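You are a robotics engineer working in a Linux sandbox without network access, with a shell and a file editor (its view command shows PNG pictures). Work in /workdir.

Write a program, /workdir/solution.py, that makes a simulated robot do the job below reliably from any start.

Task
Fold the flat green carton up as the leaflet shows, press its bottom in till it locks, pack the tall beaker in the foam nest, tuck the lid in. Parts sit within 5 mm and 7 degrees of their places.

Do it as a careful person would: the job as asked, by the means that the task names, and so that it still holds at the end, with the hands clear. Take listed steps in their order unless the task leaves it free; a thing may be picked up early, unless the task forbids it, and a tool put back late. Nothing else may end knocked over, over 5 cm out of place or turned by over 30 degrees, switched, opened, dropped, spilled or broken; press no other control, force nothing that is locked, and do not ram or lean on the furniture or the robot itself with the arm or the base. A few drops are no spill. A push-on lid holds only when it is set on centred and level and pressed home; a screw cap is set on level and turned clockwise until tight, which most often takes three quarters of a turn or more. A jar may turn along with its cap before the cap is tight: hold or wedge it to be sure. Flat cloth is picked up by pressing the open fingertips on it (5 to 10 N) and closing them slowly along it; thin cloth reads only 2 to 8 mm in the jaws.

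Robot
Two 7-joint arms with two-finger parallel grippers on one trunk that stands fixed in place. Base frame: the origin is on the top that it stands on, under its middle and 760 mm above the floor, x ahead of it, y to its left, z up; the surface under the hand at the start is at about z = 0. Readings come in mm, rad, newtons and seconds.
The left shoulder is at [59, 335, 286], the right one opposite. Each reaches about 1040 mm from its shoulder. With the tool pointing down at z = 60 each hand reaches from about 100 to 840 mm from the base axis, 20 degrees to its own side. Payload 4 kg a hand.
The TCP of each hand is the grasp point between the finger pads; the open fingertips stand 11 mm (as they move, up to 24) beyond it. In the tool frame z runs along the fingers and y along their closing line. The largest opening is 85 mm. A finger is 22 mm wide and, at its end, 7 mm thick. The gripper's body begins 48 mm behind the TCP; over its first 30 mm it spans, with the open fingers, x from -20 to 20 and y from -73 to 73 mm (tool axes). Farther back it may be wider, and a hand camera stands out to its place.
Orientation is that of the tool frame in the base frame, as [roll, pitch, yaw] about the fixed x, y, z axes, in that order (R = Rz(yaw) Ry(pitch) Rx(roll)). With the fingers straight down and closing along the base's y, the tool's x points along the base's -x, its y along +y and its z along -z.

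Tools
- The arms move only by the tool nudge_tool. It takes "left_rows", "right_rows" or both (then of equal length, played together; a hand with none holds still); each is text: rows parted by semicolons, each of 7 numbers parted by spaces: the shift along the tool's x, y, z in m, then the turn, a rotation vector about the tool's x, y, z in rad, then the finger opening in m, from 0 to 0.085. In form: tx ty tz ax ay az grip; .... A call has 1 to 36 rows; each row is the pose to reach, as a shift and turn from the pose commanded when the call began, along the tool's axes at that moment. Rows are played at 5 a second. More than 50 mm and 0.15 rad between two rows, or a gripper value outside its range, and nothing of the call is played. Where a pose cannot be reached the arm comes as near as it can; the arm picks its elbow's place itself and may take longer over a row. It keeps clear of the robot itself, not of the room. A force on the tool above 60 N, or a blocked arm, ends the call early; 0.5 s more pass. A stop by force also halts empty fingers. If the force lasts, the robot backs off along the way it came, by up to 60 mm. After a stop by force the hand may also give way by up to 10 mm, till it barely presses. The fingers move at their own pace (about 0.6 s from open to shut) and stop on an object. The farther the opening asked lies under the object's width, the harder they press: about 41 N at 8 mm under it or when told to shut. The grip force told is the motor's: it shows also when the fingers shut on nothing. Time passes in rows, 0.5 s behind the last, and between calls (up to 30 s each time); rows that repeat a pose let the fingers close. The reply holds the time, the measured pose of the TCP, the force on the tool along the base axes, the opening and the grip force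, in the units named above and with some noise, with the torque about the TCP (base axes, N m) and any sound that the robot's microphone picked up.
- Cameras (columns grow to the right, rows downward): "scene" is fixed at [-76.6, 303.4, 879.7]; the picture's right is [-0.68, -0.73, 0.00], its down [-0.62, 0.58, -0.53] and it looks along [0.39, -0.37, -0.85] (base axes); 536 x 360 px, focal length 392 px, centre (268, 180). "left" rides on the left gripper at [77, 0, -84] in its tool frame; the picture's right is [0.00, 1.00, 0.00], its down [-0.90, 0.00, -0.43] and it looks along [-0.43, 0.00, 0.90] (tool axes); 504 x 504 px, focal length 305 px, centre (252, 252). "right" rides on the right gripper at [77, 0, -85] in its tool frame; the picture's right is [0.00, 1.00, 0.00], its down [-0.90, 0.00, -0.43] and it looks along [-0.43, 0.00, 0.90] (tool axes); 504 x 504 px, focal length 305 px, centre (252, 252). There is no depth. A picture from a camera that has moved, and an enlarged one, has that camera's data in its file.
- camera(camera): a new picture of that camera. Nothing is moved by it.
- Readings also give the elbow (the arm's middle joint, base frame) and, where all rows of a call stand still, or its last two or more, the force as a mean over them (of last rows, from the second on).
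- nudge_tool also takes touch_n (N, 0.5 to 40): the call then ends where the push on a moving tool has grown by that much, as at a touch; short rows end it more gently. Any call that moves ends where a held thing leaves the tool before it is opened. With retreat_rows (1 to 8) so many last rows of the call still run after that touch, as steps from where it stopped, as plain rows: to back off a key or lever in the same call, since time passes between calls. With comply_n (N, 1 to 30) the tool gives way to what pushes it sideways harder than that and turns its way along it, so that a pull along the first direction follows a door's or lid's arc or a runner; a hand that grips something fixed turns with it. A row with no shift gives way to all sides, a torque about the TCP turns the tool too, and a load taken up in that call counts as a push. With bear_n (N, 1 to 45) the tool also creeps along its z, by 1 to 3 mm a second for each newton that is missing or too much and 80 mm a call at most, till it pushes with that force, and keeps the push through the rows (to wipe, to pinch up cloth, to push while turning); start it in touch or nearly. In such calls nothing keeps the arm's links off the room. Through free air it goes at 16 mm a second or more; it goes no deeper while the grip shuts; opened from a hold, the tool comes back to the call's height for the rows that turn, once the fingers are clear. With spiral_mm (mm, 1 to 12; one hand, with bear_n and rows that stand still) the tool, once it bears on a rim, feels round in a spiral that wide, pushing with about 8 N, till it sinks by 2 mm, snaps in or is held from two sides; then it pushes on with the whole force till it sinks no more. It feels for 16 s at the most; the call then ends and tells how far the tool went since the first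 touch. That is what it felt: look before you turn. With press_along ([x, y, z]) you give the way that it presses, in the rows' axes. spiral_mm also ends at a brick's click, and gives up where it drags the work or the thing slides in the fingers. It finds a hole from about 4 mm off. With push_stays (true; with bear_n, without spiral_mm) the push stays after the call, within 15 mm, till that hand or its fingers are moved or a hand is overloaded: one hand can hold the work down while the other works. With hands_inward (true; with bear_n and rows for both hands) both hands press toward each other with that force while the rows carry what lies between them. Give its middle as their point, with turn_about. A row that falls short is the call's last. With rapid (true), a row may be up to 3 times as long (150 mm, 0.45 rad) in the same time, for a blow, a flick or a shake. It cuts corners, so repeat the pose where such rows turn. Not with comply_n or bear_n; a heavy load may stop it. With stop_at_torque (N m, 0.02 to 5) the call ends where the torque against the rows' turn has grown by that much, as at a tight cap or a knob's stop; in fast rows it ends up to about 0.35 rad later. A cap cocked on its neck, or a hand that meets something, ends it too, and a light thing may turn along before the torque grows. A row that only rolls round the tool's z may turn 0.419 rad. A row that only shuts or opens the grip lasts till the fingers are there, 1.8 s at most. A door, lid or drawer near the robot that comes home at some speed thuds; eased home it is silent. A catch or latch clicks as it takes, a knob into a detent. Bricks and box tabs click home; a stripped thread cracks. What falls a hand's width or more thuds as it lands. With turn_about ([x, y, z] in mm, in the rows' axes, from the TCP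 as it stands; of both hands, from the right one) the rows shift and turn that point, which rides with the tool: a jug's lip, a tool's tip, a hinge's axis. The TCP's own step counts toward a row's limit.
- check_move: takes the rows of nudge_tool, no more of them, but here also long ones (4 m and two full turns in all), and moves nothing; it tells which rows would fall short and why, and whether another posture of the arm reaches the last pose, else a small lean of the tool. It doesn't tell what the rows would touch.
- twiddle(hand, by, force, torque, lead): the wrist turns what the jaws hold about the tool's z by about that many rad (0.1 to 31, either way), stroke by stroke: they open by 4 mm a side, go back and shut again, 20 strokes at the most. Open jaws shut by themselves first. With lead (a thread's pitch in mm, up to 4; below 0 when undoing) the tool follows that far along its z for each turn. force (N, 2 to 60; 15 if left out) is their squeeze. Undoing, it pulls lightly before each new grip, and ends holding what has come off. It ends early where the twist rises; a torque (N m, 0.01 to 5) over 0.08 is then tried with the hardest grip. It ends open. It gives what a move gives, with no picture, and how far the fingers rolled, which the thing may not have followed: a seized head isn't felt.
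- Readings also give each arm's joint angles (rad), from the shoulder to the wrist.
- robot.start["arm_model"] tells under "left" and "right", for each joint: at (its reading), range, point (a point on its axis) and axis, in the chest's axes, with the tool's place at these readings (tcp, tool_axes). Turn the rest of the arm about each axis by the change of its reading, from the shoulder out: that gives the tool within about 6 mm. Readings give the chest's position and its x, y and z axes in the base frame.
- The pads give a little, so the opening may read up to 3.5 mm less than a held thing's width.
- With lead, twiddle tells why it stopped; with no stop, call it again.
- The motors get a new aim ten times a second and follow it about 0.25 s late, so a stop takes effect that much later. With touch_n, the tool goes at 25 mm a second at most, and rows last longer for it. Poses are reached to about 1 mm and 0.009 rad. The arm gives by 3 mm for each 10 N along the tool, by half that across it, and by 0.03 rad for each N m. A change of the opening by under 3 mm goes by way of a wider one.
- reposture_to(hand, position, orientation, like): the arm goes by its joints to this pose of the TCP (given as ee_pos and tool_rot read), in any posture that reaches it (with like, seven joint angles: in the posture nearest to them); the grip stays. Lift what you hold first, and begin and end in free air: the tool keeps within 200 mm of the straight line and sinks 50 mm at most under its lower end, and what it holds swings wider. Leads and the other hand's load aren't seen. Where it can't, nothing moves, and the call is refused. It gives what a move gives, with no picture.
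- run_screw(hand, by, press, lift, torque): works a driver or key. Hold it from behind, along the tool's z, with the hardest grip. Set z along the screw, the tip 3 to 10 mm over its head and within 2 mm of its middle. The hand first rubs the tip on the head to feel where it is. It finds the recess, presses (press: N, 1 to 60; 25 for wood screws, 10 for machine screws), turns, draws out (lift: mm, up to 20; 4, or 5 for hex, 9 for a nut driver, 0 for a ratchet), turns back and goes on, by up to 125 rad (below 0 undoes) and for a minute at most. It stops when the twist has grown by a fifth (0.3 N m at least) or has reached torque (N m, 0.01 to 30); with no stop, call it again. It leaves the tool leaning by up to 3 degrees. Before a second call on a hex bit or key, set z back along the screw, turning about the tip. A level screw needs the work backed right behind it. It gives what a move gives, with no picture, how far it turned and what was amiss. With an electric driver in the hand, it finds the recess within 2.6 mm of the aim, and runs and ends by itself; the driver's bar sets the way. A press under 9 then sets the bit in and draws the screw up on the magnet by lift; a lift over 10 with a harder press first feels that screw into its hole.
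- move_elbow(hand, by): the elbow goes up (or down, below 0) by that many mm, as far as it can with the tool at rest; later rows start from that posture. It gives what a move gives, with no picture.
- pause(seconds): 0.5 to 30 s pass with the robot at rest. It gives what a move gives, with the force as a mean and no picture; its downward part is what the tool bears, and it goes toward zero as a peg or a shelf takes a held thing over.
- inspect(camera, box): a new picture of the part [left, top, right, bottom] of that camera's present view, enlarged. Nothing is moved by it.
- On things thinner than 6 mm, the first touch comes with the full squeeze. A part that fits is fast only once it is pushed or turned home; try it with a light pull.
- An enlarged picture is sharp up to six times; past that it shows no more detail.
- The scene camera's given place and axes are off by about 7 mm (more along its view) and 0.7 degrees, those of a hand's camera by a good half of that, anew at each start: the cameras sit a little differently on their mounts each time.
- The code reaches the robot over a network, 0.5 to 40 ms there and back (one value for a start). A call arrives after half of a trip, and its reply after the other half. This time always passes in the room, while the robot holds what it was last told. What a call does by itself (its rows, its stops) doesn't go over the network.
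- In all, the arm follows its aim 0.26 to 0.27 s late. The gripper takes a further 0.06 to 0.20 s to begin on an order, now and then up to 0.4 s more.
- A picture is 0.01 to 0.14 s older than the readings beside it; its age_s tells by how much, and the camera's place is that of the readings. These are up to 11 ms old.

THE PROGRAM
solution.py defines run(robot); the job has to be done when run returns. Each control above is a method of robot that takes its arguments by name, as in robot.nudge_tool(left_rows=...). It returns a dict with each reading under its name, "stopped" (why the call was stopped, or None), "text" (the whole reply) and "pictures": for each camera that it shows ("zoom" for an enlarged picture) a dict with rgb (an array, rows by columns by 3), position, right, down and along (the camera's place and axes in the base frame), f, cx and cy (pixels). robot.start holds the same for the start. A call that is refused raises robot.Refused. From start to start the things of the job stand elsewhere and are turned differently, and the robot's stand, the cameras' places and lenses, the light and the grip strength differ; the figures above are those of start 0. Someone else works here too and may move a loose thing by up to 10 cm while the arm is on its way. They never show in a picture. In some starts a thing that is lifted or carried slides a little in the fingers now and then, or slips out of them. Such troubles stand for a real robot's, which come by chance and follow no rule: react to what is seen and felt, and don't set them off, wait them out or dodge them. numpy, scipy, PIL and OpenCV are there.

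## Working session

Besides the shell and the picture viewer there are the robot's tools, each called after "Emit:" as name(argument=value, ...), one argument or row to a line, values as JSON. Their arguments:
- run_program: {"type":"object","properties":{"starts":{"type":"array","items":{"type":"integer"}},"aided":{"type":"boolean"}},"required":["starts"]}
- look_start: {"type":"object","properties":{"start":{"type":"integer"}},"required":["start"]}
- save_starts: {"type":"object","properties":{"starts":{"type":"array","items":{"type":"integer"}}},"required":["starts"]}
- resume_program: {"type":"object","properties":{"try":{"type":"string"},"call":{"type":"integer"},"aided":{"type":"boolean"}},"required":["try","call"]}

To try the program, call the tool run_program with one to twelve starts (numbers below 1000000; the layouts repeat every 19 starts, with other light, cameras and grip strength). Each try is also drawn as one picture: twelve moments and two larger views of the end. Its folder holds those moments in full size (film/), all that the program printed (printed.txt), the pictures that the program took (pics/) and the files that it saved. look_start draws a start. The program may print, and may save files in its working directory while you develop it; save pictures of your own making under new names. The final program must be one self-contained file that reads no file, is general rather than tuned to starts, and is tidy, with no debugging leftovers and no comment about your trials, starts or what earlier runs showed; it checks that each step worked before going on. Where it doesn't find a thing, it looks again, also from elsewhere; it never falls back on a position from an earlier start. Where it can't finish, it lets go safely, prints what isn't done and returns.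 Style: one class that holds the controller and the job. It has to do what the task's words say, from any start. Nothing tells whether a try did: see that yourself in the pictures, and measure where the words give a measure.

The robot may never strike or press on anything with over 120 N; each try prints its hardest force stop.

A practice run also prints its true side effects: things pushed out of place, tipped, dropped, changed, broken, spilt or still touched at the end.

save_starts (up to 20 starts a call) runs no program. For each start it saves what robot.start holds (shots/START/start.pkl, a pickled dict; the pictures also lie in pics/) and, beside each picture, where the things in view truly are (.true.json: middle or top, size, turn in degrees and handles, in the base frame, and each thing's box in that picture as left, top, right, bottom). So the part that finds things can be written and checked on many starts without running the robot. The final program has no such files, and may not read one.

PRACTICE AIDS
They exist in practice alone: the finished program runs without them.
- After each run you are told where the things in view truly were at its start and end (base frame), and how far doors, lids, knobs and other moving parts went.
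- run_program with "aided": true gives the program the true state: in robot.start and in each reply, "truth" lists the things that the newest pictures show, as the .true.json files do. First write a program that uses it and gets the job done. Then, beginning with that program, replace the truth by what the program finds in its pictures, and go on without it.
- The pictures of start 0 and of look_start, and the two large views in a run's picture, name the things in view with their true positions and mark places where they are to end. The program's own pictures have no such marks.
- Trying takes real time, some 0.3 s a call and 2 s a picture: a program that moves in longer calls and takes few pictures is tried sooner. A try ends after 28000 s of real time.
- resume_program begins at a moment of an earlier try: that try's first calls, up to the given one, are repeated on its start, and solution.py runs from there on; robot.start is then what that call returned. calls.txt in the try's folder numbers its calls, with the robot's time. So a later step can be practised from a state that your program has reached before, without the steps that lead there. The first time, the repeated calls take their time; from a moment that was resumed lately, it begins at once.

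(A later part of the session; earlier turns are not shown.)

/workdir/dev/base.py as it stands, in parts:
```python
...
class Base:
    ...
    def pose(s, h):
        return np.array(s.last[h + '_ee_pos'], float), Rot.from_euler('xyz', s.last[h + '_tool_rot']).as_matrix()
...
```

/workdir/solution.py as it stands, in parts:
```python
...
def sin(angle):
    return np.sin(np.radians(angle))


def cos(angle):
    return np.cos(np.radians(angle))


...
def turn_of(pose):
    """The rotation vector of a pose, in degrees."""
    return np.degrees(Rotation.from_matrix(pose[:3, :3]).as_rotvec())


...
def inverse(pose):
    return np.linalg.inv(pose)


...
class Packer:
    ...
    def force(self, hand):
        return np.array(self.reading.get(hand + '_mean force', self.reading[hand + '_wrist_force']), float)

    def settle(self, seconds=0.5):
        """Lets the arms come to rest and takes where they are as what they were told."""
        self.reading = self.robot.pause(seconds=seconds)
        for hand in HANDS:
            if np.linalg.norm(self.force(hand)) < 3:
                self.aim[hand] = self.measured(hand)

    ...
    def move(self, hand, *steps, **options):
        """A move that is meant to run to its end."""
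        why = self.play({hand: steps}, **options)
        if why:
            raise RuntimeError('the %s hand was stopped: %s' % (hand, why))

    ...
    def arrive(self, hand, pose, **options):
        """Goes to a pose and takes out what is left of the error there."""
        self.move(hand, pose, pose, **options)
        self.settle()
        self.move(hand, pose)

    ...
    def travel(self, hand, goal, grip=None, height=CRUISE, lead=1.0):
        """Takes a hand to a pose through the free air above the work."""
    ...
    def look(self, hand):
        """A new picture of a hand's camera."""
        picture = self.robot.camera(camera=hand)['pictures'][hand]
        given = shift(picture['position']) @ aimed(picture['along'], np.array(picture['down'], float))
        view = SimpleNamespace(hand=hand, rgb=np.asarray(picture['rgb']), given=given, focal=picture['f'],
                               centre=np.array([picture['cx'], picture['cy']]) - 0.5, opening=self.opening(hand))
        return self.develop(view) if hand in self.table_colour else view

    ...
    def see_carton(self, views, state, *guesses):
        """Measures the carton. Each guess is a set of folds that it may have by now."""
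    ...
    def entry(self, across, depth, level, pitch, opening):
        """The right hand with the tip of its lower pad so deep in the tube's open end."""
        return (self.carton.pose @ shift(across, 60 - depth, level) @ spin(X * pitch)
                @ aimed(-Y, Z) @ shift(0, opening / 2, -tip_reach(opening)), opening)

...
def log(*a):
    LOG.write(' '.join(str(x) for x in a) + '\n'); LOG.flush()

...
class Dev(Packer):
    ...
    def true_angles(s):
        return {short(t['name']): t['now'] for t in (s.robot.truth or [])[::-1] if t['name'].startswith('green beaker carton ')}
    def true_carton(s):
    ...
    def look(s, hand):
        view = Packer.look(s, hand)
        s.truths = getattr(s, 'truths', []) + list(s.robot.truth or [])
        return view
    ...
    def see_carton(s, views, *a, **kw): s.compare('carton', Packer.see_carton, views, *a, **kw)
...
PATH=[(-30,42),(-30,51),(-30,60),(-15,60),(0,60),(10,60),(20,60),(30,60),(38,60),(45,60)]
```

```bash
cd /workdir; cat src/00_head.py src/40_run.py
```

```text
"""Folds the green carton, locks its bottom, packs nest and beaker and tucks the lid in.

Lengths are in mm and angles in degrees. A pose is a 4 x 4 matrix in the robot's base frame.
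The carton's frame lies in the middle of its printed front wall: x runs across that wall,
y towards the lid and z out of the carton.
"""
import collections
import itertools
from types import SimpleNamespace

import cv2
import numpy as np
from scipy.optimize import least_squares
from scipy.spatial import ConvexHull
from scipy.spatial.transform import Rotation

X, Y, Z = np.eye(3)
HANDS = ('left', 'right')


def sin(angle):
    return np.sin(np.radians(angle))


def cos(angle):
    return np.cos(np.radians(angle))


def unit(vectors):
    vectors = np.asarray(vectors, float)
    return vectors / (np.linalg.norm(vectors, axis=-1, keepdims=True) + 1e-12)


def heading(vector):
    return np.degrees(np.arctan2(vector[1], vector[0]))


def angle_between(a, b):
    return np.degrees(np.arccos(np.clip(unit(a) @ unit(b), -1, 1)))


def shift(*offset):
    pose = np.eye(4)
    pose[:3, 3] = np.hstack(offset)
    return pose


def spin(vector):
    """The turn by a rotation vector given in degrees."""
    pose = np.eye(4)
    pose[:3, :3] = cv2.Rodrigues(np.radians(np.asarray(vector, float)))[0]
    return pose


def turn_of(pose):
    """The rotation vector of a pose, in degrees."""
    return np.degrees(Rotation.from_matrix(pose[:3, :3]).as_rotvec())


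def aimed(z, y):
    """The turn whose z axis is z and whose y axis is nearest to y."""
    z = unit(z)
    y = unit(y - z * np.dot(y, z))
    pose = np.eye(4)
    pose[:3, :3] = np.column_stack([np.cross(y, z), y, z])
    return pose


def downward(yaw):
    """Fingers straight down, the hand's camera on the side that this heading points to."""
    return spin(Z * yaw) @ aimed(-Z, -Y)


def placed(position, pose):
    pose = pose.copy()
    pose[:3, 3] = position
    return pose


def inverse(pose):
    return np.linalg.inv(pose)


def carried(pose, points):
    return np.asarray(points, float) @ pose[:3, :3].T + pose[:3, 3]


def model(pose, angles=None):
    """A thing's pose and, for the carton, the angles of its folds."""
    return SimpleNamespace(pose=pose, angles=dict(angles or {}))


def tip_reach(opening):
    """How far the fingertips stand beyond the TCP at an opening."""
    return 11 + 57 * (np.cos(np.arcsin(opening / 114 - 0.1045)) - 0.766)


def project(view, points):
    """Pixels (as array indices) of points given in the base frame."""
    local = (points - view.pose[:3, 3]) @ view.pose[:3, :3]
    return local[..., :2] / np.maximum(local[..., 2:], 1) * view.focal + view.centre


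def rays(view, pixels):
    flat = (np.asarray(pixels, float) - view.centre) / view.focal
    return np.concatenate([flat, np.ones(flat.shape[:-1] + (1,))], -1) @ view.pose[:3, :3].T


def sample(image, pixels):
    """Bilinear look-up, zero outside of the image."""
    pixels = np.float32(np.atleast_2d(pixels))
    grid = pixels if pixels.ndim == 3 else pixels[None]
    values = cv2.remap(image, grid, None, cv2.INTER_LINEAR)
    return values if pixels.ndim == 3 else values[0]


def inside(polygon, points):
    """Which points lie in a polygon."""
    x, y = points[..., :1], points[..., 1:2]
    (x0, y0), (x1, y1) = polygon.T, np.roll(polygon, 1, 0).T
    return (((y0 > y) != (y1 > y)) & (x < x0 + (y - y0) * (x1 - x0) / (y1 - y0 + 1e-9))).sum(-1) % 2 == 1


def edge_normals(pixels, along, outward):
    """Unit normals of edges through pixels and along, pointing to the side of outward."""
    normals = unit(along - pixels)[:, ::-1] * [1, -1]
    return normals * np.sign(((outward - pixels) * normals).sum(1, keepdims=True))


def find_edges(image, pixels, normals, reach):
    """Offset along each normal at which the image drops most steeply, and the size of that drop."""
    steps = np.arange(-reach - 2, reach + 2.1, 0.5)
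    line = pixels[:, None] + normals[:, None] * steps[:, None]
    along = (normals[:, ::-1] * [1.5, -1.5])[:, None]
    profile = sum(sample(image, line + side * along) for side in (-1, 0, 1)) / 3
    drop = profile[:, :-6] - profile[:, 6:]
    middle = steps[3:-3]
    best = 1 + (drop * (1 - 0.4 * (middle / (reach + 1)) ** 2))[:, 1:-1].argmax(1)
    slope = profile[:, :-1] - profile[:, 1:]
    near = best[:, None] + np.arange(6)
    weight = np.maximum(np.take_along_axis(slope, near, 1), 0) ** 2 + 1e-12
    offset = (weight * (steps[near] + 0.25)).sum(1) / weight.sum(1)
    return offset, drop[np.arange(len(best)), best]


def outline(*corners):
    """A flat polygon's points, at most 5 mm apart."""
    corners = np.array([(x, y, 0) for x, y in corners], float)
    return np.vstack([np.linspace(a, b, int(np.linalg.norm(b - a) / 5) + 1, endpoint=False)
                      for a, b in zip(corners, np.roll(corners, -1, 0))])


def mirrored(*corners):
    """The outline of which these corners are the right half."""
    return outline(*corners, *((-x, y) for x, y in corners[::-1]))


NEST = (51.2, 46.5, 23)
RING = np.array([(cos(angle), sin(angle), 0) for angle in range(0, 360, 8)])
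SHAPES = {
    'front': mirrored((54, -60), (54, 60)),
    'side': mirrored((49, -60), (49, 60)),
    'notched': mirrored((53.6, 0), (53.1, -66.6), (27.2, -66.6), (27.2, -42.9)),
    'hook1': outline((-45.8, 0), (47.4, 0), (46.9, -47.3), (9, -47.3), (9, -29.5)),
    'tongue': mirrored((52.7, 0), (26.4, -49), (24.9, -64)),
    'dust1': outline((-45.5, 0), (46.3, 0), (27.2, 40.6), (-40.7, 40.6)),
    'lid': mirrored((54, 0), (54, 98.5)),
    'tuck': mirrored((53, 0), (53, 10), (45.5, 18)),
    'nest': mirrored((NEST[0], -NEST[1]), NEST[:2]),
    'hole': RING * 31,
    'beaker': np.vstack([RING * radius + height * Z for radius, height in ((29, 46), (27.5, -36), (23, -46))])}
SHAPES.update(hook2=SHAPES['hook1'] * [-1, 1, 1], dust2=SHAPES['dust1'] * [-1, 1, 1])

    # ------------------------------------------------------------------ the job

    def next_step(self):
        """What has to be done next, going by how things are, or None if the job is done."""
        if not self.surveyed:
            return self.survey
        folds = self.carton.angles
        if self.holding['right'] == 'carton':
            return self.stand_box if folds['tongue'] > 80 else self.fold_bottom
        if 'tipped beaker' in self.holding.values():
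            return self.stand_beaker
        if self.holding['left']:
            return {'carton': self.open_tube, 'nest': self.insert_nest, 'tipped nest': self.lay_nest,
                    'beaker': self.insert_beaker}[self.holding['left']]
        if not self.standing():
            return self.pick_carton
        if 'nest' not in self.packed:
            if max(folds['dust1'], folds['dust2']) > -11 and self.tries['flare_flaps'] < 2:
                return self.flare_flaps
            return self.pick_nest if self.nest[2, 2] > 0.7 else self.pick_tipped_nest
        if 'beaker' not in self.packed:
            ready = self.beaker[2, 2] > cos(14) and self.takes_upright(self.beaker[:3, 3])
            return self.pick_beaker if ready else self.pick_tipped_beaker
        if folds['lid'] > 81:
            return None
        if folds['tuck'] < 55:
            return self.bend_tuck
        if min(folds['dust1'], folds['dust2']) < 35:
            return self.fold_dust_flaps
        return self.close_lid if self.creased else self.squeeze_tuck

    def recover(self):
        """After a setback the empty hands back off and rise. Unless the carton is held, the table is looked over anew."""
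        self.settle()
        for hand in HANDS:
            if self.holding[hand] and not self.holds(hand):
                self.holding[hand] = None
            if self.aim[hand][2, 3] > 380 and 'carton' not in self.holding.values():
                continue
            if not self.holding[hand]:
                wider = min(85, max(self.grip[hand], self.opening(hand) + 14))
                stuck = self.play({hand: [wider, wider, self.aim[hand] @ shift(-90 * Z)]}, speed=15)
                if stuck and self.aim[hand][2, 3] > 200:
                    self.reposture(hand, self.PARK[hand])
            elif self.holding[hand] != 'carton':
                self.play({hand: [self.lifted(hand, self.aim[hand], 330)]}, speed=15)
        self.surveyed = 'carton' in self.holding.values()

    def set_down(self, hand):
        """Lowers what a hand holds onto bare table and lets go."""
        middle = carried(self.carton.pose, (-30, 25, 0)) if self.holding[hand] == 'carton' else self.aim[hand][:3, 3]
        spots, room = self.free_spots()
        costs = 0.05 * np.linalg.norm(spots - middle, axis=1) - np.minimum(room, 150)
        options = [(cost, shift((spot - middle)[:2], 200 - self.aim[hand][2, 3]) @ self.aim[hand], None)
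                   for cost, spot in zip(costs, spots)]
        above, _ = self.choose(hand, options, 0)
        self.travel(hand, above)
        self.feel(hand, shift(-175 * Z) @ above, limit=3)
        self.holding[hand] = None

    def give_up(self):
        """Lets go safely and tells what is not done."""
        for hand in HANDS:
            if self.holding[hand]:
                self.attempt(lambda: self.set_down(hand))
        self.attempt(self.recover)
        locked = self.carton is not None and self.carton.angles['tongue'] > 80
        done = {'fold the carton and lock its bottom': locked, 'put the nest in': 'nest' in self.packed,
                'put the beaker in': 'beaker' in self.packed, 'tuck the lid in': False}
        print('Not done: %s.' % '; '.join(task for task in done if not done[task]))

    def attempt(self, step):
        """Runs a step and tells whether it worked."""
        try:
            step()
        except (RuntimeError, self.robot.Refused, ValueError, IndexError, cv2.error) as trouble:
            print('%s: %s' % (step.__name__.replace('_', ' '), trouble))
            return False
        return True

    def work(self):
        while step := self.next_step():
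            self.tries[step.__name__] += 1
            if self.tries[step.__name__] > (9 if step == self.survey else 5):
                return self.give_up()
            if not self.attempt(step):
                self.attempt(self.recover)
```

```bash
cd /workdir; cat src/10_motion.py; cat dev/exp.py; cat mk.sh; cat dev/harness.py
```

```text
class Packer:
    """Controller and job. A step that has not worked raises RuntimeError; the job then looks anew and carries on."""

    MOUNT = shift(76.8, 0, -84.6) @ aimed([-0.4298, 0, 0.9029], np.array([-0.9029, 0, -0.4298]))
    CRUISE = 300
    WIDTHS = {'carton': (15, 21, 29), 'nest': (8, 11, 20), 'tipped nest': (38, 42, 52),
              'beaker': (48, 53, 60), 'tipped beaker': (48, 52, 60)}
    PARK = {'left': shift(480, 420, 400) @ downward(20), 'right': shift(380, -400, 400) @ downward(-20)}
    AIR = shift(418, -45, 415) @ spin(Z * 175)
    HULL = np.array([[0, 0, -20, 14], [0, 0, -65, 36], [0, 0, -120, 42], [0, 0, -190, 50], [0, 0, -260, 55],
                     [0, 0, -320, 60], [80, 0, -95, 26]], float)
    TABLE = np.stack(np.meshgrid(np.arange(40, 640, 5.), np.arange(-400, 640, 5.), 0, indexing='ij'), -1)[:, :, 0]
    FOOTPRINT = np.array([(-152, 178), (-42, 178), (-42, 103), (55, 103), (55, -126), (-126, -126), (-152, -110)], float)

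    def __init__(self, robot):
        self.robot = robot
        self.reading = robot.start
        self.arms = robot.start['arm_model']
        self.chest = np.array(robot.start['chest position'], float)
        self.aim = {hand: self.measured(hand) for hand in HANDS}
        self.grip = {hand: 85.0 for hand in HANDS}
        self.correction = {hand: np.eye(4) for hand in HANDS}
        self.misfit = {hand: np.inf for hand in HANDS}
        self.table_colour = {}
        self.carton = self.nest = self.beaker = self.free = None
        self.holding = {hand: None for hand in HANDS}
        self.held = np.eye(4)
        self.packed, self.released = [], None
        self.guesses = [{}]
        self.surveyed = self.creased = False
        self.tries = collections.Counter()

    # ------------------------------------------------------------------ readings and rows

    def measured(self, hand):
        pose = shift(self.reading[hand + '_ee_pos'])
        pose[:3, :3] = Rotation.from_euler('xyz', self.reading[hand + '_tool_rot']).as_matrix()
        return pose

    def joints(self, hand):
        return np.array(self.reading[hand + '_joint angles'], float)

    def opening(self, hand):
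        return self.reading[hand + '_opening']

    def force(self, hand):
        return np.array(self.reading.get(hand + '_mean force', self.reading[hand + '_wrist_force']), float)

    def settle(self, seconds=0.5):
        """Lets the arms come to rest and takes where they are as what they were told."""
        self.reading = self.robot.pause(seconds=seconds)
        for hand in HANDS:
            if np.linalg.norm(self.force(hand)) < 3:
                self.aim[hand] = self.measured(hand)

    @staticmethod
    def between(start, goal, speed, turn):
        """Evenly spaced poses from start (left out) to goal, at most speed mm and turn degrees apart."""
        way, vector = goal[:3, 3] - start[:3, 3], turn_of(inverse(start) @ goal)
        count = max(1, int(np.ceil(max(np.linalg.norm(way) / speed, np.linalg.norm(vector) / turn) - 1e-6)))
        return [shift(way * part) @ start @ spin(vector * part) for part in np.arange(1, count + 1) / count]

    def rows(self, hand, steps, speed, turn):
        """A step is a pose, an opening or a pair of both."""
        pose, grip, rows = self.aim[hand], self.grip[hand], []
        for step in steps:
            goal, grip = step if isinstance(step, tuple) else (pose, step) if np.isscalar(step) else (step, grip)
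            rows += [(stop, grip) for stop in self.between(pose, goal, speed, turn)]
            pose = goal
        return rows

    def play(self, steps, speed=45, turn=8.2, **options):
        """Moves the hands through their steps together. Returns why that was stopped, or None."""
        rows = {hand: self.rows(hand, own, speed, turn) for hand, own in steps.items()}
        count = max(map(len, rows.values()))
        rows = {hand: own + own[-1:] * (count - len(own)) for hand, own in rows.items()}
        while count:
            changes = {hand: [inverse(self.aim[hand]) @ pose for pose, _ in own[:36]] for hand, own in rows.items()}
            size = min(next((k for k, change in enumerate(own) if np.trace(change) < 0.12), len(own))
                       for own in changes.values())
            texts = {hand + '_rows': '; '.join(
                ' '.join('%.5f' % value for value in (*change[:3, 3] / 1000, *np.radians(turn_of(change)), grip / 1000))
                for change, (_, grip) in zip(changes[hand][:size], own)) for hand, own in rows.items()}
            self.reading = self.robot.nudge_tool(**texts, **options)
            for hand, own in rows.items():
                self.aim[hand], self.grip[hand] = own[size - 1]
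                del own[:size]
            count -= size
            why = self.reading['stopped']
            if not why and any(np.linalg.norm((self.measured(h) - self.aim[h])[:3, 3]) > 15 for h in rows):
                why = 'a row fell short'
            if why:
                self.reading = self.robot.pause(seconds=0.5)
                for hand in rows:
                    self.aim[hand] = self.measured(hand)
                    if self.reading[hand + '_finger_force'] < 3:
                        self.grip[hand] = float(np.clip(self.opening(hand), 0, 85))
                return why
        return None

    def move(self, hand, *steps, **options):
        """A move that is meant to run to its end."""
        why = self.play({hand: steps}, **options)
        if why:
            raise RuntimeError('the %s hand was stopped: %s' % (hand, why))

    def feel(self, hand, *steps, limit, speed=5, **options):
        """A slow move that ends at a touch of limit newtons. Tells whether there was one."""
        why = self.play({hand: steps}, speed=speed, touch_n=limit, **options)
        if why and 'force' not in why:
            raise RuntimeError('the %s hand was stopped: %s' % (hand, why))
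        return bool(why)

    def arrive(self, hand, pose, **options):
        """Goes to a pose and takes out what is left of the error there."""
        self.move(hand, pose, pose, **options)
        self.settle()
        self.move(hand, pose)

    # ------------------------------------------------------------------ planning

    def chain(self, hand, joints):
        """The tool's pose and the joints' points and axes."""
        arm, pose, points, axes = self.arms[hand], shift(self.chest), [], []
        for axis, point, zero, angle in zip(arm['axis'], arm['point'], arm['at'], joints):
            points.append(pose[:3, :3] @ point + pose[:3, 3])
            axes.append(pose[:3, :3] @ axis)
            link = spin(np.multiply(axis, np.degrees(angle - zero)))
            link[:3, 3] = point - link[:3, :3] @ point
            pose = pose @ link
        tool = shift(arm['tcp'])
        tool[:3, :3] = np.transpose(arm['tool_axes'])
        return pose @ tool, np.array(points), np.array(axes)

    def joint_step(self, hand, joints, goal, rise=0.0):
        """The least change of the joints towards a pose, raising the elbow too, and the error before it."""
        tool, points, axes = self.chain(hand, joints)
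        error = np.r_[(goal - tool)[:3, 3] / 300, np.radians(turn_of(goal @ inverse(tool)))]
        jacobian = np.vstack([np.cross(axes, tool[:3, 3] - points).T / 300, axes.T])
        solver = jacobian.T @ np.linalg.inv(jacobian @ jacobian.T + 1e-3 * np.eye(6))
        lift = np.r_[np.cross(axes[:3], points[3] - points[:3])[:, 2] / 300 * rise, np.zeros(4)]
        step = solver @ error + lift - solver @ jacobian @ lift
        return step * min(1, 0.4 / (abs(step).max() + 1e-9)), np.linalg.norm(error) * 300

    def margin(self, hand, joints):
        """How far the joints are from their limits, and the elbow from straight, in radians."""
        low, high = np.transpose(self.arms[hand]['range'])
        return min((np.minimum(joints - low, high - joints) * [1, 1, 1, 2.5, 1, 2, 0.5]).min(), joints[3] - 0.3)

    def posture(self, hand, pose):
        """Joints that reach a pose with the elbow up, and their margin (below 0 if none do)."""
        wrist = carried(pose, -309 * Z) - self.shoulder(hand)
        joints = np.array([np.radians(heading(wrist)) * (-1 if hand == 'left' else 1), 0.5, 0, 1.6, 0, 1.2, 0])
        for count in range(36):
            step, error = self.joint_step(hand, joints, pose, rise=0.6 * (count < 30))
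            joints = (joints + step + np.pi) % (2 * np.pi) - np.pi
        return joints, self.margin(hand, joints) - error / 20

    def shoulder(self, hand):
        return self.chest + self.arms[hand]['point'][1]

    def follow(self, hand, joints, poses):
        """The joints after these poses, as the controller would move them, and the least margin on the way."""
        worst = np.inf
        for pose in poses:
            for _ in range(3):
                step, error = self.joint_step(hand, joints, pose)
                joints = joints + step
            worst = min(worst, self.margin(hand, joints) - error / 50)
        return joints, worst

    def raise_elbow(self, hand):
        """Turns the elbow back to the top if it has swung out."""
        _, points, _ = self.chain(hand, self.joints(hand))
        line = unit(points[5] - points[1])
        out, top = (way - line * (way @ line) for way in (points[3] - points[1], Z))
        if angle_between(out, top) > 12:
            self.reading = self.robot.move_elbow(hand=hand, by=300)

    def lifted(self, hand, pose, height, reach=670):
        """A pose raised to a height, or as near to that as the arm's length allows."""
        wrist = carried(pose, -309 * Z) - self.shoulder(hand)
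        spare = np.sqrt(max(0, reach ** 2 - wrist[:2] @ wrist[:2])) - wrist[2]
        return shift(Z * max(0, min(height - pose[2, 3], spare))) @ pose

    def route(self, hand, goal, height, lead):
        """Poses up to a height, across and down to the goal, rolling the way that the wrist can go.

        All but the roll is done within the first part of the way across that lead tells."""
        start = self.aim[hand]
        first, last = self.lifted(hand, start, height), self.lifted(hand, goal, height)
        way, change = (last - first)[:3, 3], inverse(first) @ last
        swing = unit(np.cross(Z, change[:3, 2])) * angle_between(Z, change[:3, 2])
        roll = turn_of(spin(-swing) @ change)[2]
        rise = self.between(start, first, 44, 8) if first[2, 3] > start[2, 3] else []
        descent = self.between(last, goal, 35, 8) if last[2, 3] > goal[2, 3] else []
        best = (-0.03, None)
        for twist in sorted((roll - 360, roll, roll + 360), key=abs):
            count = int(max(np.linalg.norm(way) / 44 / lead, np.hypot(twist, np.linalg.norm(swing) / lead) / 7.5)) + 1
            poses = rise + [shift(way * min(1, part / lead)) @ first @ spin(swing * min(1, part / lead))
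                            @ spin(Z * twist * part) for part in np.arange(1, count + 1) / count] + descent
            best = max(best, (self.follow(hand, self.joints(hand), poses)[1], poses), key=lambda route: route[0])
            if best[0] > 0.06:
                break
        return best[1], first, last

    def travel(self, hand, goal, grip=None, height=CRUISE, lead=1.0):
        """Takes a hand to a pose through the free air above the work."""
        poses, first, last = self.route(hand, goal, height, lead)
        if poses is None:
            self.move(hand, first)
            self.raise_elbow(hand)
            poses, first, last = self.route(hand, goal, height, lead)
        if poses is None:
            self.reposture(hand, last)
            poses = [last, goal]
        self.move(hand, *poses[:-1], (poses[-1], self.grip[hand] if grip is None else grip), turn=8.5)
        self.raise_elbow(hand)

    def reposture(self, hand, pose):
        """Goes to a pose by the joints, with the elbow up if there is a way to that."""
        goal = dict(hand=hand, position=pose[:3, 3].tolist(),
                    orientation=Rotation.from_matrix(pose[:3, :3]).as_euler('xyz').tolist())
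        try:
            self.reading = self.robot.reposture_to(**goal, like=np.clip(self.posture(hand, pose)[0], -3.04, 3.04).tolist())
        except self.robot.Refused:
            self.reading = self.robot.reposture_to(**goal)
        self.settle()
        self.raise_elbow(hand)

    def clearance(self, pose, opening, ignore=()):
        """The least gap between a hand at this pose and the table, the room, the robot and the things of the job."""
        knuckles = [[0, side * (opening / 3 + 24), -50, 20] for side in (-1, 1)]
        hull = np.vstack([self.HULL, knuckles])
        points, radii = carried(pose, hull[:, :3]), hull[:, 3]
        x, y, z = points.T
        clutter = 45 * (hull[:, 2] < -80) * (self.room(self.free, points) < radii / 2)
        gaps = [z - clutter, 570 - y, np.maximum(0.9 * (470 + 0.45 * z - x), z - 285), np.hypot(x, y) - 50, x - 10]
        gaps += [np.hypot(*(points - self.shoulder(hand))[:, :2].T) - 85 for hand in HANDS]
        for name, centre, radius, top in self.obstacles():
            if name not in ignore:
                aside = np.hypot(x - centre[0], y - centre[1]) - radius
                gaps.append(np.where((aside > 0) & (z > top), np.hypot(aside, z - top), np.maximum(aside, z - top)))
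        return (np.array(gaps) - radii).min()

    def obstacles(self):
        """Upright cylinders round the things of the job: name, middle, radius and top."""
        found = []
        if self.nest is not None:
            found.append(('nest', self.nest[:3, 3], 62, self.nest[2, 3] + 26))
        if self.beaker is not None:
            found.append(('beaker', self.beaker[:3, 3], 30, self.beaker[2, 3] + 46))
        if self.carton is not None and self.standing():
            found += [('box', self.box(across, front, 0)[:3, 3], 34, 165) for across in (-34, 34) for front in (-22, 22)]
            found += [('lid', self.box(across, -54, 0)[:3, 3], 20, 240) for across in (-40, 0, 40)]
        return found

    def choose(self, hand, options, opening, ignore=(), wanted=0.22, height=0):
        """Of (cost, pose, data) the cheapest that the arm reaches, with gaps and joint margins counted in.

        With a height to travel at, a pose costs more if the arm would have to change its posture for it."""
        rated = sorted(((cost + 2 * max(0, 25 - self.clearance(pose, opening, ignore)), pose, data)
                        for cost, pose, data in options
                        if self.in_reach(hand, pose) and self.in_reach(hand, self.lifted(hand, pose, height))),
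                       key=lambda option: option[0])
        best = (np.inf, None, None)
        for cost, pose, data in rated:
            if cost >= best[0]:
                break
            margin = self.posture(hand, pose)[1]
            cost += 500 * max(0, wanted - margin)
            if margin > 0.02 and cost < best[0]:
                cost += 20 * (height > 0 and self.route(hand, pose, height, 1)[0] is None)
                best = min(best, (cost, pose, data), key=lambda option: option[0])
        if best[1] is None:
            raise RuntimeError('the %s arm finds no way to reach there' % hand)
        return best[1:]

    def in_reach(self, hand, pose):
        return 280 < np.linalg.norm(carried(pose, -309 * Z) - self.shoulder(hand)) < 718

    def viewpoint(self, target, along, right, distance, above=14):
        """The tool's pose that shows the target so many degrees above the picture's middle."""
        along = unit(along)
        camera = shift(target - along * distance) @ aimed(along, np.cross(along, right)) @ spin(-above * X)
        return camera @ inverse(self.MOUNT)

def probe(s, tag):
    s.look('right')
    d = inverse(s.carton.pose) @ s.true_carton(); a = s.true_angles()
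    log('  P', tag, 'd', d[:3, 3].round(), turn_of(d).round(), 'tube %.0f dust %.0f notch %.0f' % (a.get('tube', -99), a.get('dust1', -99), a.get('notched', -99)), 'F', s.carton.pose[:3, :3].T @ s.force('right'), s.opening('left'), s.opening('right'))
def open_tube(self):
    self.travel('right', *self.entry(-30, -85, 90, 16, 70), height=480)
    self.settle()
    views = [self.look('right')]
    self.move('right', self.entry(-30, -70, 25, 16, 70), speed=25)
    self.settle()
    self.see_carton(views + [self.look('right')], 'lifted')
    self.move('right', self.entry(-30, -35, 20, 35, 36), speed=20)
    self.arrive('right', self.entry(-30, -10, 3, 35, 36)[0], speed=10)
    self.move('right', self.entry(-30, 0, -5, 35, 36), self.entry(-30, 26, -21, 35, 36), speed=5)
    probe(self, 'pry')
    self.move('right', *(self.entry(-30, 32 * cos(pitch), -2.5 - 32 * sin(pitch), pitch, 8 + 40 * sin(pitch))
                         for pitch in (28, 21, 14, 7, 0)), speed=5, turn=3.6)
    probe(self, 'level')
    for across, depth in PATH:
        self.move('right', self.entry(across, depth, -2.5, 0, 6), speed=7)
        probe(self, (across, depth))
    raise KeyboardInterrupt
Dev.open_tube = open_tube
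#!/bin/bash
# usage: mk.sh dev <most setbacks> [until] [resume pkl] | mk.sh final
cd /workdir
if [ "$1" = final ]; then cat src/[0-9]*.py > solution.py; exit; fi
{ cat src/[0-8]*.py dev/harness.py dev/variant.py; echo "MOST=$2; UNTIL='$3'; RESUME='$4'"; } > solution.py
python3 -m py_compile solution.py && rm -rf __pycache__


import pickle, sys, time, traceback, copy
np.set_printoptions(precision=1, suppress=True, linewidth=200)
NAMES = {'side wall': 'tube', 'front wall': 'tube', 'other side wall': 'tube', 'notched bottom flap': 'notched',
         'first hooked bottom flap': 'hook1', 'second hooked bottom flap': 'hook2', 'bottom tongue flap': 'tongue',
         'first dust flap': 'dust1', 'second dust flap': 'dust2', 'lid': 'lid', 'tuck flap': 'tuck'}
def short(name):
    name = name[20:]
    for key, own in (('wall', 'tube'), ('notched', 'notched'), ('first hook', 'hook1'), ('second hook', 'hook2'), ('tongue', 'tongue'),
                     ('first dust', 'dust1'), ('second dust', 'dust2'), ('lid', 'lid'), ('tuck', 'tuck')):
        if key in name: return own
LOG = None
def log(*a):
    LOG.write(' '.join(str(x) for x in a) + '\n'); LOG.flush()

class Counted:
    def __init__(s, robot, calls=0):
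        s.robot, s.start, s.calls, s.Refused = robot, robot.start, calls, robot.Refused
        s.truth = robot.start.get('truth'); s.seen = {}
    def __getattr__(s, name):
        def call(**kw):
            s.calls += 1
            r = getattr(s.robot, name)(**kw)
            if 'truth' in r:
                s.truth = r['truth']
                for t in s.truth:
                    if t['name'] in ('green beaker carton', 'foam nest', 'tall beaker'):
                        old = s.seen.get(t['name']); s.seen[t['name']] = (s.calls, t['centre'], t['yaw'], t['tilt'])
                        if old and max(old[1][2], t['centre'][2]) < 66 and np.linalg.norm(np.subtract(old[1], t['centre'])) > 9:
                            log('      JUMP', t['name'][-6:], old, s.seen[t['name']], name)
            if name not in ('camera', 'inspect'):
                if name != 'pause' and r['left_elbow'][1] > 450: log('      ELBOW', s.calls, name, np.int32(r['left_elbow']))
                extra = [l[:190] for l in r['text'].split('\n') if not l.startswith(('left_', 'right_', 't:', 'chest', 'stops so far', 'hardest press')) and 'joints allow' not in l and name != 'move_elbow' and 'as much as was asked' not in l]
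                if extra or name == 'reposture_to': log('      call', s.calls, name, extra)
            return r
        return call

class Dev(Packer):
    def thing(s, name):
        return next((t for t in s.robot.truth or [] if t['name'] == name), None)
    def true_angles(s):
        return {short(t['name']): t['now'] for t in (s.robot.truth or [])[::-1] if t['name'].startswith('green beaker carton ')}
    def true_carton(s):
        b, f, n = (s.thing('green beaker carton' + k) for k in ('', ' front wall', ' notched bottom flap'))
        if b and b['tilt'] <= 1 and b['centre'][2] < 3:
            return shift(b['centre'][:2], 0) @ spin(Z * b['yaw']) @ shift(97.3, 0, 8)
        if b and b['tilt'] >= 86 and b['centre'][2] < 66:
            a = s.true_angles().get('tube', 90)
            return shift(b['centre']) @ spin(Z * b['yaw']) @ spin(X * 90) @ shift(98 * cos(a), 0, 98.3 * sin(a))
        if f and n:
            v = unit(f['axis']); return shift(f['centre']) @ aimed(np.cross(n['axis'], v), v) @ shift(1.7 * Y)
    def note(s, tag):
        if not s.robot.truth: return
        b = s.thing('green beaker carton'); f = s.thing('green beaker carton front wall')
        log('   ', tag, 'c%d t%.0f' % (s.robot.calls, s.reading['t']), ' '.join('%s=%.0f' % kv for kv in sorted(s.true_angles().items()) if abs(kv[1]) > 2),
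            b and (b['centre'], b['yaw'], b['tilt']), 'F', s.force('left'), s.force('right'), 'op', s.opening('left'), s.opening('right'),
            *[(k[5:], t['centre'], t['tilt']) for k in ('foam nest', 'tall beaker') for t in [s.thing(k)] if t and k[5:] in tag])
    def record(s, kind, views, *args, **kw):
        if not hasattr(s, 'count'): s.count = 0
        slim = [{k: (cv2.imencode('.png', x)[1] if k == 'rgb' else x) for k, x in vars(v).items() if k not in ('green', 'blue', 'light', 'clear', 'contrast', 'evidence')} for v in views]
        state = {k: copy.deepcopy(getattr(s, k)) for k in ('carton', 'nest', 'beaker', 'correction', 'table_colour', 'aim', 'grip')}
        pickle.dump(dict(kind=kind, views=slim, args=args, kw=kw, state=state, truth=s.robot.truth and s.robot.truth[::-1], step=s.step, pose=s.true_carton(), angles=s.true_angles()),
                    open('see_%03d_%s.pkl' % (s.robot.calls, kind), 'wb'))
    def look(s, hand):
        view = Packer.look(s, hand)
        s.truths = getattr(s, 'truths', []) + list(s.robot.truth or [])
        return view
    def true_nest(s):
        t = s.thing('foam nest'); return t and shift(t['centre']) @ spin(Z * t['yaw'])
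    def true_beaker(s):
        t = s.thing('tall beaker'); return t and shift(t['centre']) @ spin(Y * t['tilt'])
    def measure(s, *a, **k):
        f = Packer.measure(s, *a, **k); s.scores.append('%.2f/%.0f' % (f.support, f.score)); return f
    def seek(s, *a, **k):
        f = Packer.seek(s, *a, **k); s.scores.append('%.2f' % f.support); return f
    def compare(s, kind, method, views, *a, **kw):
        s.robot.truth = s.truths[::-1] if s.robot.truth is not None else None
        s.record(kind, views, *a, **kw); s.scores = []
        before = copy.deepcopy(s.carton.pose if kind == 'carton' else getattr(s, kind, None))
        try: return method(s, views, *a, **kw)
        finally:
            out = []
            if kind != 'things': out += ['moved', (inverse(before) @ (s.carton.pose if kind == 'carton' else getattr(s, kind)))[:3, 3].round()]
            if kind in ('things', 'carton') and s.carton is not None:
                if s.true_carton() is not None:
                    d = inverse(s.true_carton()) @ s.carton.pose; out += ['err', d[:3, 3], turn_of(d).round()]
                t = s.true_angles()
                out += ['%s=%.0f' % (k, v) + ('(%.0f)' % t[k] if abs(t.get(k, v) - v) > 5 else '') for k, v in s.carton.angles.items()
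                        if abs(t.get(k, v) - v) > 5 or any(k in g for g in a[1:])]
            if kind in ('things', 'nest') and s.nest is not None and s.true_nest() is not None:
                out += ['nest', (s.nest - s.true_nest())[:3, 3], round((heading(s.nest[:3, 0]) - heading(s.true_nest()[:3, 0]) + 90) % 180 - 90), round(angle_between(s.nest[:3, 2], Z)), s.thing('foam nest')['tilt']]
            if kind in ('things', 'beaker') and s.beaker is not None and s.true_beaker() is not None:
                out += ['beaker', (s.beaker - s.true_beaker())[:3, 3], round(angle_between(s.beaker[:3, 2], Z)), s.thing('tall beaker')['tilt']]
            log('    see c%d' % s.robot.calls, kind[:4], *a[:1], *kw, *s.scores, *out); s.truths = []
    def find_things(s, views): return s.compare('things', Packer.find_things, views)
    def see_carton(s, views, *a, **kw): s.compare('carton', Packer.see_carton, views, *a, **kw)
    def see_nest(s, views, *a, **kw): s.compare('nest', Packer.see_nest, views, *a, **kw)
    def see_beaker(s, views, *a, **kw): s.compare('beaker', Packer.see_beaker, views, *a, **kw)
    def play(s, steps, **kw):
        why = Packer.play(s, steps, **kw)
        if why and 'short' in why: log('      SHORT', [(h, s.joints(h).round(2).tolist(), s.measured(h)[:3, 3]) for h in steps])
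        return why
    def plan_pick(s, ways):
        out = Packer.plan_pick(s, ways); log('    plan', out); return out
    def attempt(s, step):
        def wrapped(): s.perform(step)
        wrapped.__name__ = step.__name__
        done = Packer.attempt(s, wrapped); s.note('after'); return done
    def perform(s, step):
        s.step = name = step.__name__
        pickle.dump({k: v for k, v in vars(s).items() if k not in ('robot', 'truths') and not callable(v)} | dict(calls=s.robot.calls, truth=s.robot.truth), open('ckpt_%03d_%s.pkl' % (s.robot.calls, name), 'wb'))
        log(name, 'call', s.robot.calls, 't', s.reading['t'])
        if name == UNTIL or (s.setbacks >= MOST and name != 'recover'): raise KeyboardInterrupt
        try: step()
        except Exception as e:
            if type(e) is not RuntimeError and not isinstance(e, s.robot.Refused): log(traceback.format_exc())
            log('SETBACK c%d' % s.robot.calls, str(e)[:200]); s.note('fail nest beaker'); s.setbacks += 1; raise

def run(robot):
    global LOG
    LOG = open('log.txt', 'w')
    if RESUME:
        state = pickle.load(open('/workdir/runs/' + RESUME, 'rb'))
        p = Dev.__new__(Dev); p.robot = Counted(robot, state.pop('calls')); p.robot.truth = state.pop('truth'); vars(p).update(state)
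        if 't' in robot.start and 'left_ee_pos' in robot.start: p.reading = robot.start
        p.tries[p.step] -= 1
    else:
        p = Dev(Counted(robot))
    p.setbacks = 0; p.truths = []; p.scores = []
    variant(p)
    try:
        if RESUME and p.step == 'recover': p.attempt(p.recover)
        p.work()
    except KeyboardInterrupt: pass
    except Exception as e: log(traceback.format_exc()); print(repr(e)[:200])
    p.finished = p.surveyed and p.next_step() is None
    if p.finished and p.robot.truth:
        p.note('closed'); p.reading = p.robot.pause(seconds=15); p.look('left')
    p.note('end nest beaker'); log('FINISHED' if p.finished else 'UNFINISHED', p.reading['t'])
```

```bash
cd /workdir; cat src/27_see.py; cat runs/061_start5018/log.txt | cut -c1-220 | head -60; ls runs/061_start5018 runs/061_start5018/pics | head -80
```

```text
    # ------------------------------------------------------------------ what there is to see

    def standing(self):
        return self.carton.pose[2, 1] > 0.9

    def find_carton(self, views):
        """Looks for the flat carton or, once its bottom is locked, for the standing box."""
        if self.carton is not None and self.carton.angles['tongue'] > 80:
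            stances = [model(spin(Z * yaw) @ shift(0, 49, 60.5) @ aimed(Y, Z), {**self.carton.angles, **guess})
                       for yaw in range(0, 360, 15) for guess in self.guesses]
            return self.seek('carton', views, stances, 130, 110, (4, 4, 0.2, 0.1, 0.1, 2.5))
        flat = dict(tube=4, notched=0, hook1=0, hook2=0, tongue=0, dust1=0, dust2=0, lid=0, tuck=0)
        stances = [model(spin(Z * yaw) @ shift(65, -25, 8), flat) for yaw in range(0, 360, 15)]
        return self.seek('carton', views, stances, 4, 140, (5, 5, 0.2, 0.1, 0.1, 2.5))

    def find_nest(self, views):
        """The nest should lie on its back. If it has fallen on a side, its z axis is turned to where the hole shows."""
        spread, yaws = (3, 3, 2, 2, 2, 3), [spin(Z * yaw) for yaw in range(0, 180, 15)]
        nest = self.seek('nest', views, [model(shift(30 * Z) @ yaw) for yaw in yaws], 54, 90, spread)
        if nest.support > 0.55:
            return nest
        stances = [model(shift(NEST[up] * Z) @ yaw @ spin(90 * axis)) for yaw in yaws for up, axis in ((0, Y), (1, X))]
        nest, vote = self.seek('nest', views, stances, 98, 60, spread), 0
        for view in views:
            facing = unit((view.pose - nest.pose)[:3, 3]) @ nest.pose[:3, 2]
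            pixels = project(view, carried(nest.pose, np.array([24 * RING, 39 * RING]) + np.sign(facing) * NEST[2] * Z))
            if sample(view.clear, pixels).min() > 0.99 and sample(view.green, pixels).max() < 0.2:
                vote += facing * (np.mean(np.subtract(*sample(view.light, pixels)) < -0.08) - 0.35)
        nest.pose = nest.pose @ spin(X * 180 * (vote < 0))
        return nest

    def find_beaker(self, views):
        """The beaker may stand, lean or lie. Once its ends are told apart it is measured anew, resting on the table."""
        tipped = [model(shift(height * Z) @ spin(Z * yaw) @ spin(Y * tilt))
                  for yaw in range(0, 360, 30) for tilt, height in ((45, 50), (90, 30))]
        tries = []
        for stances, height in (([model(shift(52 * Z))], 70), (tipped, 45)):
            beaker = self.mouth_first(self.seek('beaker', views, stances, height, 55, (3, 3, 2, 4, 4, 4)), views)
            axis = beaker.pose[:3, 2]
            for rise in (axis[2], np.round(axis[2])):
                pose = placed(beaker.pose[:3, 3], aimed(unit(axis * [1, 1, 0]) * np.sqrt(1 - rise ** 2) + rise * Z, X + Y + Z))
                pose = shift(Z * (3 - carried(pose, SHAPES['beaker'])[:, 2].min())) @ pose
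                tries.append(self.measure('beaker', model(pose), views, shift(pose[:3, 3]), (3, 3, 2, 3, 3, 3)))
        return max(tries, key=lambda thing: thing.score)

    @staticmethod
    def mouth_first(beaker, views):
        """Turns the beaker's z axis to its mouth: the other end shows an unglazed ring."""
        vote = 2 * beaker.pose[2, 2] ** 3
        for view in views:
            facing = unit((view.pose - beaker.pose)[:3, 3]) @ beaker.pose[:3, 2]
            pixels = project(view, carried(beaker.pose, np.arange(18, 28)[:, None, None] * RING + np.sign(facing) * 46 * Z))
            if sample(view.clear, pixels).min() > 0.99:
                vote += facing * np.clip(np.median(sample(view.green, pixels).min(0)) / 0.1 - 1, -1, 1)
        beaker.pose = beaker.pose @ spin(X * 180 * (vote < 0))
        return beaker

    def find_things(self, views):
        """Finds the carton and, with empty hands, what is not packed yet. Returns what of that is not on the table."""
        carton, missing = self.find_carton(views), []
        if carton.support < 0.55:
            raise RuntimeError('the carton is not seen on the table')
        self.carton = carton
        for kind, find, needed in (('nest', self.find_nest, 0.55), ('beaker', self.find_beaker, 0.45)):
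            if kind not in self.packed and not any(self.holding.values()):
                thing = find(views)
                boxed = self.standing() and np.linalg.norm((thing.pose - self.box(0, 0, 0))[:2, 3]) < 60
                if thing.support < needed or boxed:
                    missing.append(kind)
                else:
                    setattr(self, kind, thing.pose)
        return missing

    def see(self, kind, guesses, views, frame, spread, needed, loose=None):
        """The best measure of a thing from these guesses. If its support is poor, the thing is sought more widely."""
        def best(scale):
            return max((self.measure(kind, guess, views, frame, np.multiply(spread, scale), loose) for guess in guesses),
                       key=lambda thing: thing.score)

        found = best(1)
        if found.support < needed + 0.2:
            wide = best(3)
            if wide.support > max(needed, found.support) + 0.15:
                found = wide
        if found.support < needed:
            raise RuntimeError('the %s is not seen where it was' % kind)
        return found

    def see_carton(self, views, state, *guesses):
        """Measures the carton. Each guess is a set of folds that it may have by now."""
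        pose = self.carton.pose
        if state in ('shared', 'held'):
            pad, middle = self.aim['right'], carried(pose, (45, 15, 0))
            middle -= pad[:3, 1] * ((middle - pad[:3, 3]) @ pad[:3, 1])
            pose = shift(middle) @ aimed(pad[:3, 1], pose[:3, 1]) @ shift(-45, -15, 0)
        pivot, spread, needed, loose = {
            'lying': (0 * Y, (4, 4, 0.2, 0.1, 0.1, 2), 0.65, dict(tube=1, notched=4, hook2=4, lid=4)),
            'lifted': (-60 * Y, (2, 2, 2, 4, 2, 2), 0.55, dict(tube=3, notched=4, lid=6, dust1=6, dust2=6, tuck=6)),
            'shared': ((45, 15, 0), (3, 2, 1.5, 2, 0.7, 3), 0.5, dict(tube=2, notched=10, hook1=5, dust1=8)),
            'held': ((45, 15, 0), (2, 1.2, 0.3, 0.2, 0.3, 3), 0.4,
                     dict(tube=1.5, notched=10, hook1=5, hook2=5, tongue=5, dust1=8, dust2=5, lid=5)),
            'standing': ((0, -60, -49), (3, 0.3, 4, 0.3, 2, 0.3), 0.5, dict(tube=0.5, dust1=8, dust2=8, lid=8, tuck=8))}[state]
        self.guesses = guesses or [{}]
        cartons = [model(pose, {**self.carton.angles, **guess}) for guess in self.guesses]
        self.carton = self.see('carton', cartons, views, pose @ shift(pivot), spread, needed, loose)
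        self.guesses = [{}]

    def see_lock(self, view):
        """Seen from steeply above, a tongue that has not slipped under the notched flap leaves a gap at the notch."""
        strip = [[(across, -59, level) for across in range(-18, 19)] for level in range(-66, -36)]
        gap = np.median(sample(view.green, project(view, carried(self.carton.pose, strip))), 1).min()
        if self.carton.angles['tongue'] > 25:
            self.carton.angles['tongue'] = 91 if gap > 0.25 else 60

    def see_nest(self, views, held=False):
        frame, spread, needed = ((self.aim['left'], (2, 1, 2, 1.5, 3, 1.5), 0.2) if held
                                 else (self.nest, (4, 4, 0.7, 0.7, 0.7, 3), 0.6))
        self.nest = self.see('nest', [model(self.nest)], views, frame, spread, needed).pose

    def see_beaker(self, views, state):
        """Measures the beaker. Its glazed wall mirrors what is near, so the mouth is taken wherever that shows."""
        middle = shift(self.beaker[:3, 3])
        kind, frame, spread, needed = {'aslant': ('beaker', middle, (4, 4, 1, 3, 3, 3), 0.3),
                                       'upright': ('mouth', middle, (5, 5, 4, 0.3, 0.3, 0.3), 0.55),
                                       'held': ('mouth', self.aim['left'], (2, 0.7, 4, 1, 3, 1), 0.45)}[state]
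        self.beaker = self.see(kind, [model(self.beaker)], views, frame, spread, needed).pose

    def see_packed(self, kind, trusted=False):
        """Checks that the bluish foam, or the beaker's mouth, shows as deep in the box as it should."""
        view = self.inspect_box()
        pose = self.box(0, 0, -94 if kind == 'nest' else -59, aimed(Y, Z))
        if kind == 'nest':
            foam, wall = (np.median(sample(cv2.blur(view.blue, (3, 3)), project(view, np.array(
                [self.box(across, front, up)[:3, 3] for across in range(-44, 45)])))) for front, up in ((-39, -71), (-49, -20)))
            seen = foam - wall > 0.035
        else:
            seen = self.measure('mouth', model(pose), [view], shift(pose[:3, 3]), (2, 2, 2, 0.3, 0.3, 0.3)).support > 0.3
        if not (seen or trusted):
            raise RuntimeError('the %s is not seen in the box' % kind)
        setattr(self, kind, pose)
        self.packed.append(kind)
open_tube call 36 t 63.7
    see c42 cart lifted 0.95/310 moved [ -0.   1. -17.] err [ 0.6 -0.9 -0.2] [-0.  0. -0.]
  P pry d [-1.  2. -3.] [-1.  0.  0.] tube 16 dust -1 notch 16 F [0.1 0.5 0.3] 26.2 36.2
  P level d [-2.  2. -2.] [-0.  0.  1.] tube 16 dust -33 notch 15 F [ 1.   0.1 -0.5] 26.2 7.5
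  P (-30, 42) d [-3.  1. -2.] [-1.  0.  1.] tube 19 dust -37 notch 17 F [ 0.3  2.6 -1.5] 26.2 7.5
  P (-30, 51) d [-3. -3.  0.] [-5. -1.  1.] tube 19 dust -42 notch 26 F [ 1.7  4.7 -1.8] 26.2 7.5
  P (-30, 60) d [-4. -7.  4.] [-9. -0.  2.] tube 20 dust -35 notch 38 F [ 1.1  6.3 -1.6] 26.2 7.5
  P (-15, 60) d [-2. -4.  5.] [-6.  0.  1.] tube 32 dust -25 notch 35 F [ 0.4  0.7 -0.6] 26.2 7.2
  P (0, 60) d [-2. -3.  4.] [-7.  0.  1.] tube 39 dust -22 notch 36 F [-0.4 -0.3  0.7] 26.2 7.2
  P (10, 60) d [-1. -3.  4.] [-8.  0.  1.] tube 45 dust -20 notch 36 F [0.1 0.2 0. ] 26.2 7.2
  P (20, 60) d [-1. -4.  4.] [-7.  0.  1.] tube 56 dust -18 notch 36 F [-1.  -0.6  0.1] 26.2 7.2
  P (30, 60) d [-1. -4.  4.] [-7. -0.  1.] tube 73 dust -18 notch 36 F [-1.2 -0.4  0.7] 26.2 7.2
  P (38, 60) d [-1. -3.  4.] [-7. -0.  1.] tube 89 dust -18 notch 35 F [-1.2 -0.5 -0.4] 26.2 7.2
  P (45, 60) d [ 4. -3.  3.] [-7. -0. -1.] tube 89 dust -18 notch 34 F [-2.9 -1.3  0.3] 26.2 7.2
    end nest beaker c70 t88 dust1=-18 lid=-6 notched=34 tube=89 ([419.0, -9.0, 309.0], 174.0, 20) F [-2.7 -0.6 -0.3] [3.  0.9 0.6] op 26.2 7.2 ('nest', [257.0, -135.0, 32.0], 0) ('beaker', [418.0, -169.0, 54.0], 0)
UNFINISHED 88.0
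runs/061_start5018:
calls.txt
ckpt_036_open_tube.pkl
film
film.png
log.txt
pics
printed.txt
see_042_carton.pkl
solution.py

runs/061_start5018/pics:
048_right.json
048_right.png
052_right.json
052_right.png
059_right.json
059_right.png
062_right.json
062_right.png
064_right.json
064_right.png
066_right.json
066_right.png
068_right.json
068_right.png
070_right.json
070_right.png
073_right.json
073_right.png
075_right.json
075_right.png
077_right.json
077_right.png
079_right.json
079_right.png
081_right.json
081_right.png
083_right.json
083_right.png
```

```bash
cd /workdir
cat > dev/exp.py <<'EOF'

def probe(s, tag):
    s.look('right')
    d = inverse(s.carton.pose) @ s.true_carton(); a = s.true_angles()
    log('  P', tag, 'd', d[:3, 3].round(), turn_of(d).round(), 'tube %.0f dust %.0f notch %.0f' % (a.get('tube', -99), a.get('dust1', -99), a.get('notched', -99)), 'F', s.carton.pose[:3, :3].T @ s.force('right'), s.opening('left'), s.opening('right'))
def open_tube(self):
    self.travel('right', *self.entry(-30, -85, 90, 16, 70), height=480)
    self.settle()
    views = [self.look('right')]
    self.move('right', self.entry(-30, -70, 25, 16, 70), speed=25)
    self.settle()
    self.see_carton(views + [self.look('right')], 'lifted')
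    self.move('right', self.entry(-30, -35, 20, 35, 36), speed=20)
    self.arrive('right', self.entry(-30, -10, 3, 35, 36)[0], speed=10)
    self.move('right', self.entry(-30, 0, -5, 35, 36), self.entry(-30, 26, -21, 35, 36), speed=5)
    probe(self, 'pry')
    for across, length, pitch, opening in PATH:
        self.move('right', self.entry(across, length * cos(pitch), -2.5 - length * sin(pitch), pitch, opening), speed=5, turn=3.6)
        probe(self, (across, length, pitch))
    raise KeyboardInterrupt
Dev.open_tube = open_tube
EOF
./mk.sh dev 1 fold_bottom 060_start5018/ckpt_036_open_tube.pkl; cat dev/exp.py >> solution.py
echo "PATH=[(0,32,35,36),(12,32,35,36),(24,32,35,36),(24,40,27,32),(24,48,20,27),(24,55,12,20),(24,60,5,12),(30,60,0,6),(38,60,0,6),(45,60,0,6)]" >> solution.py
```

```text
(no output)
```

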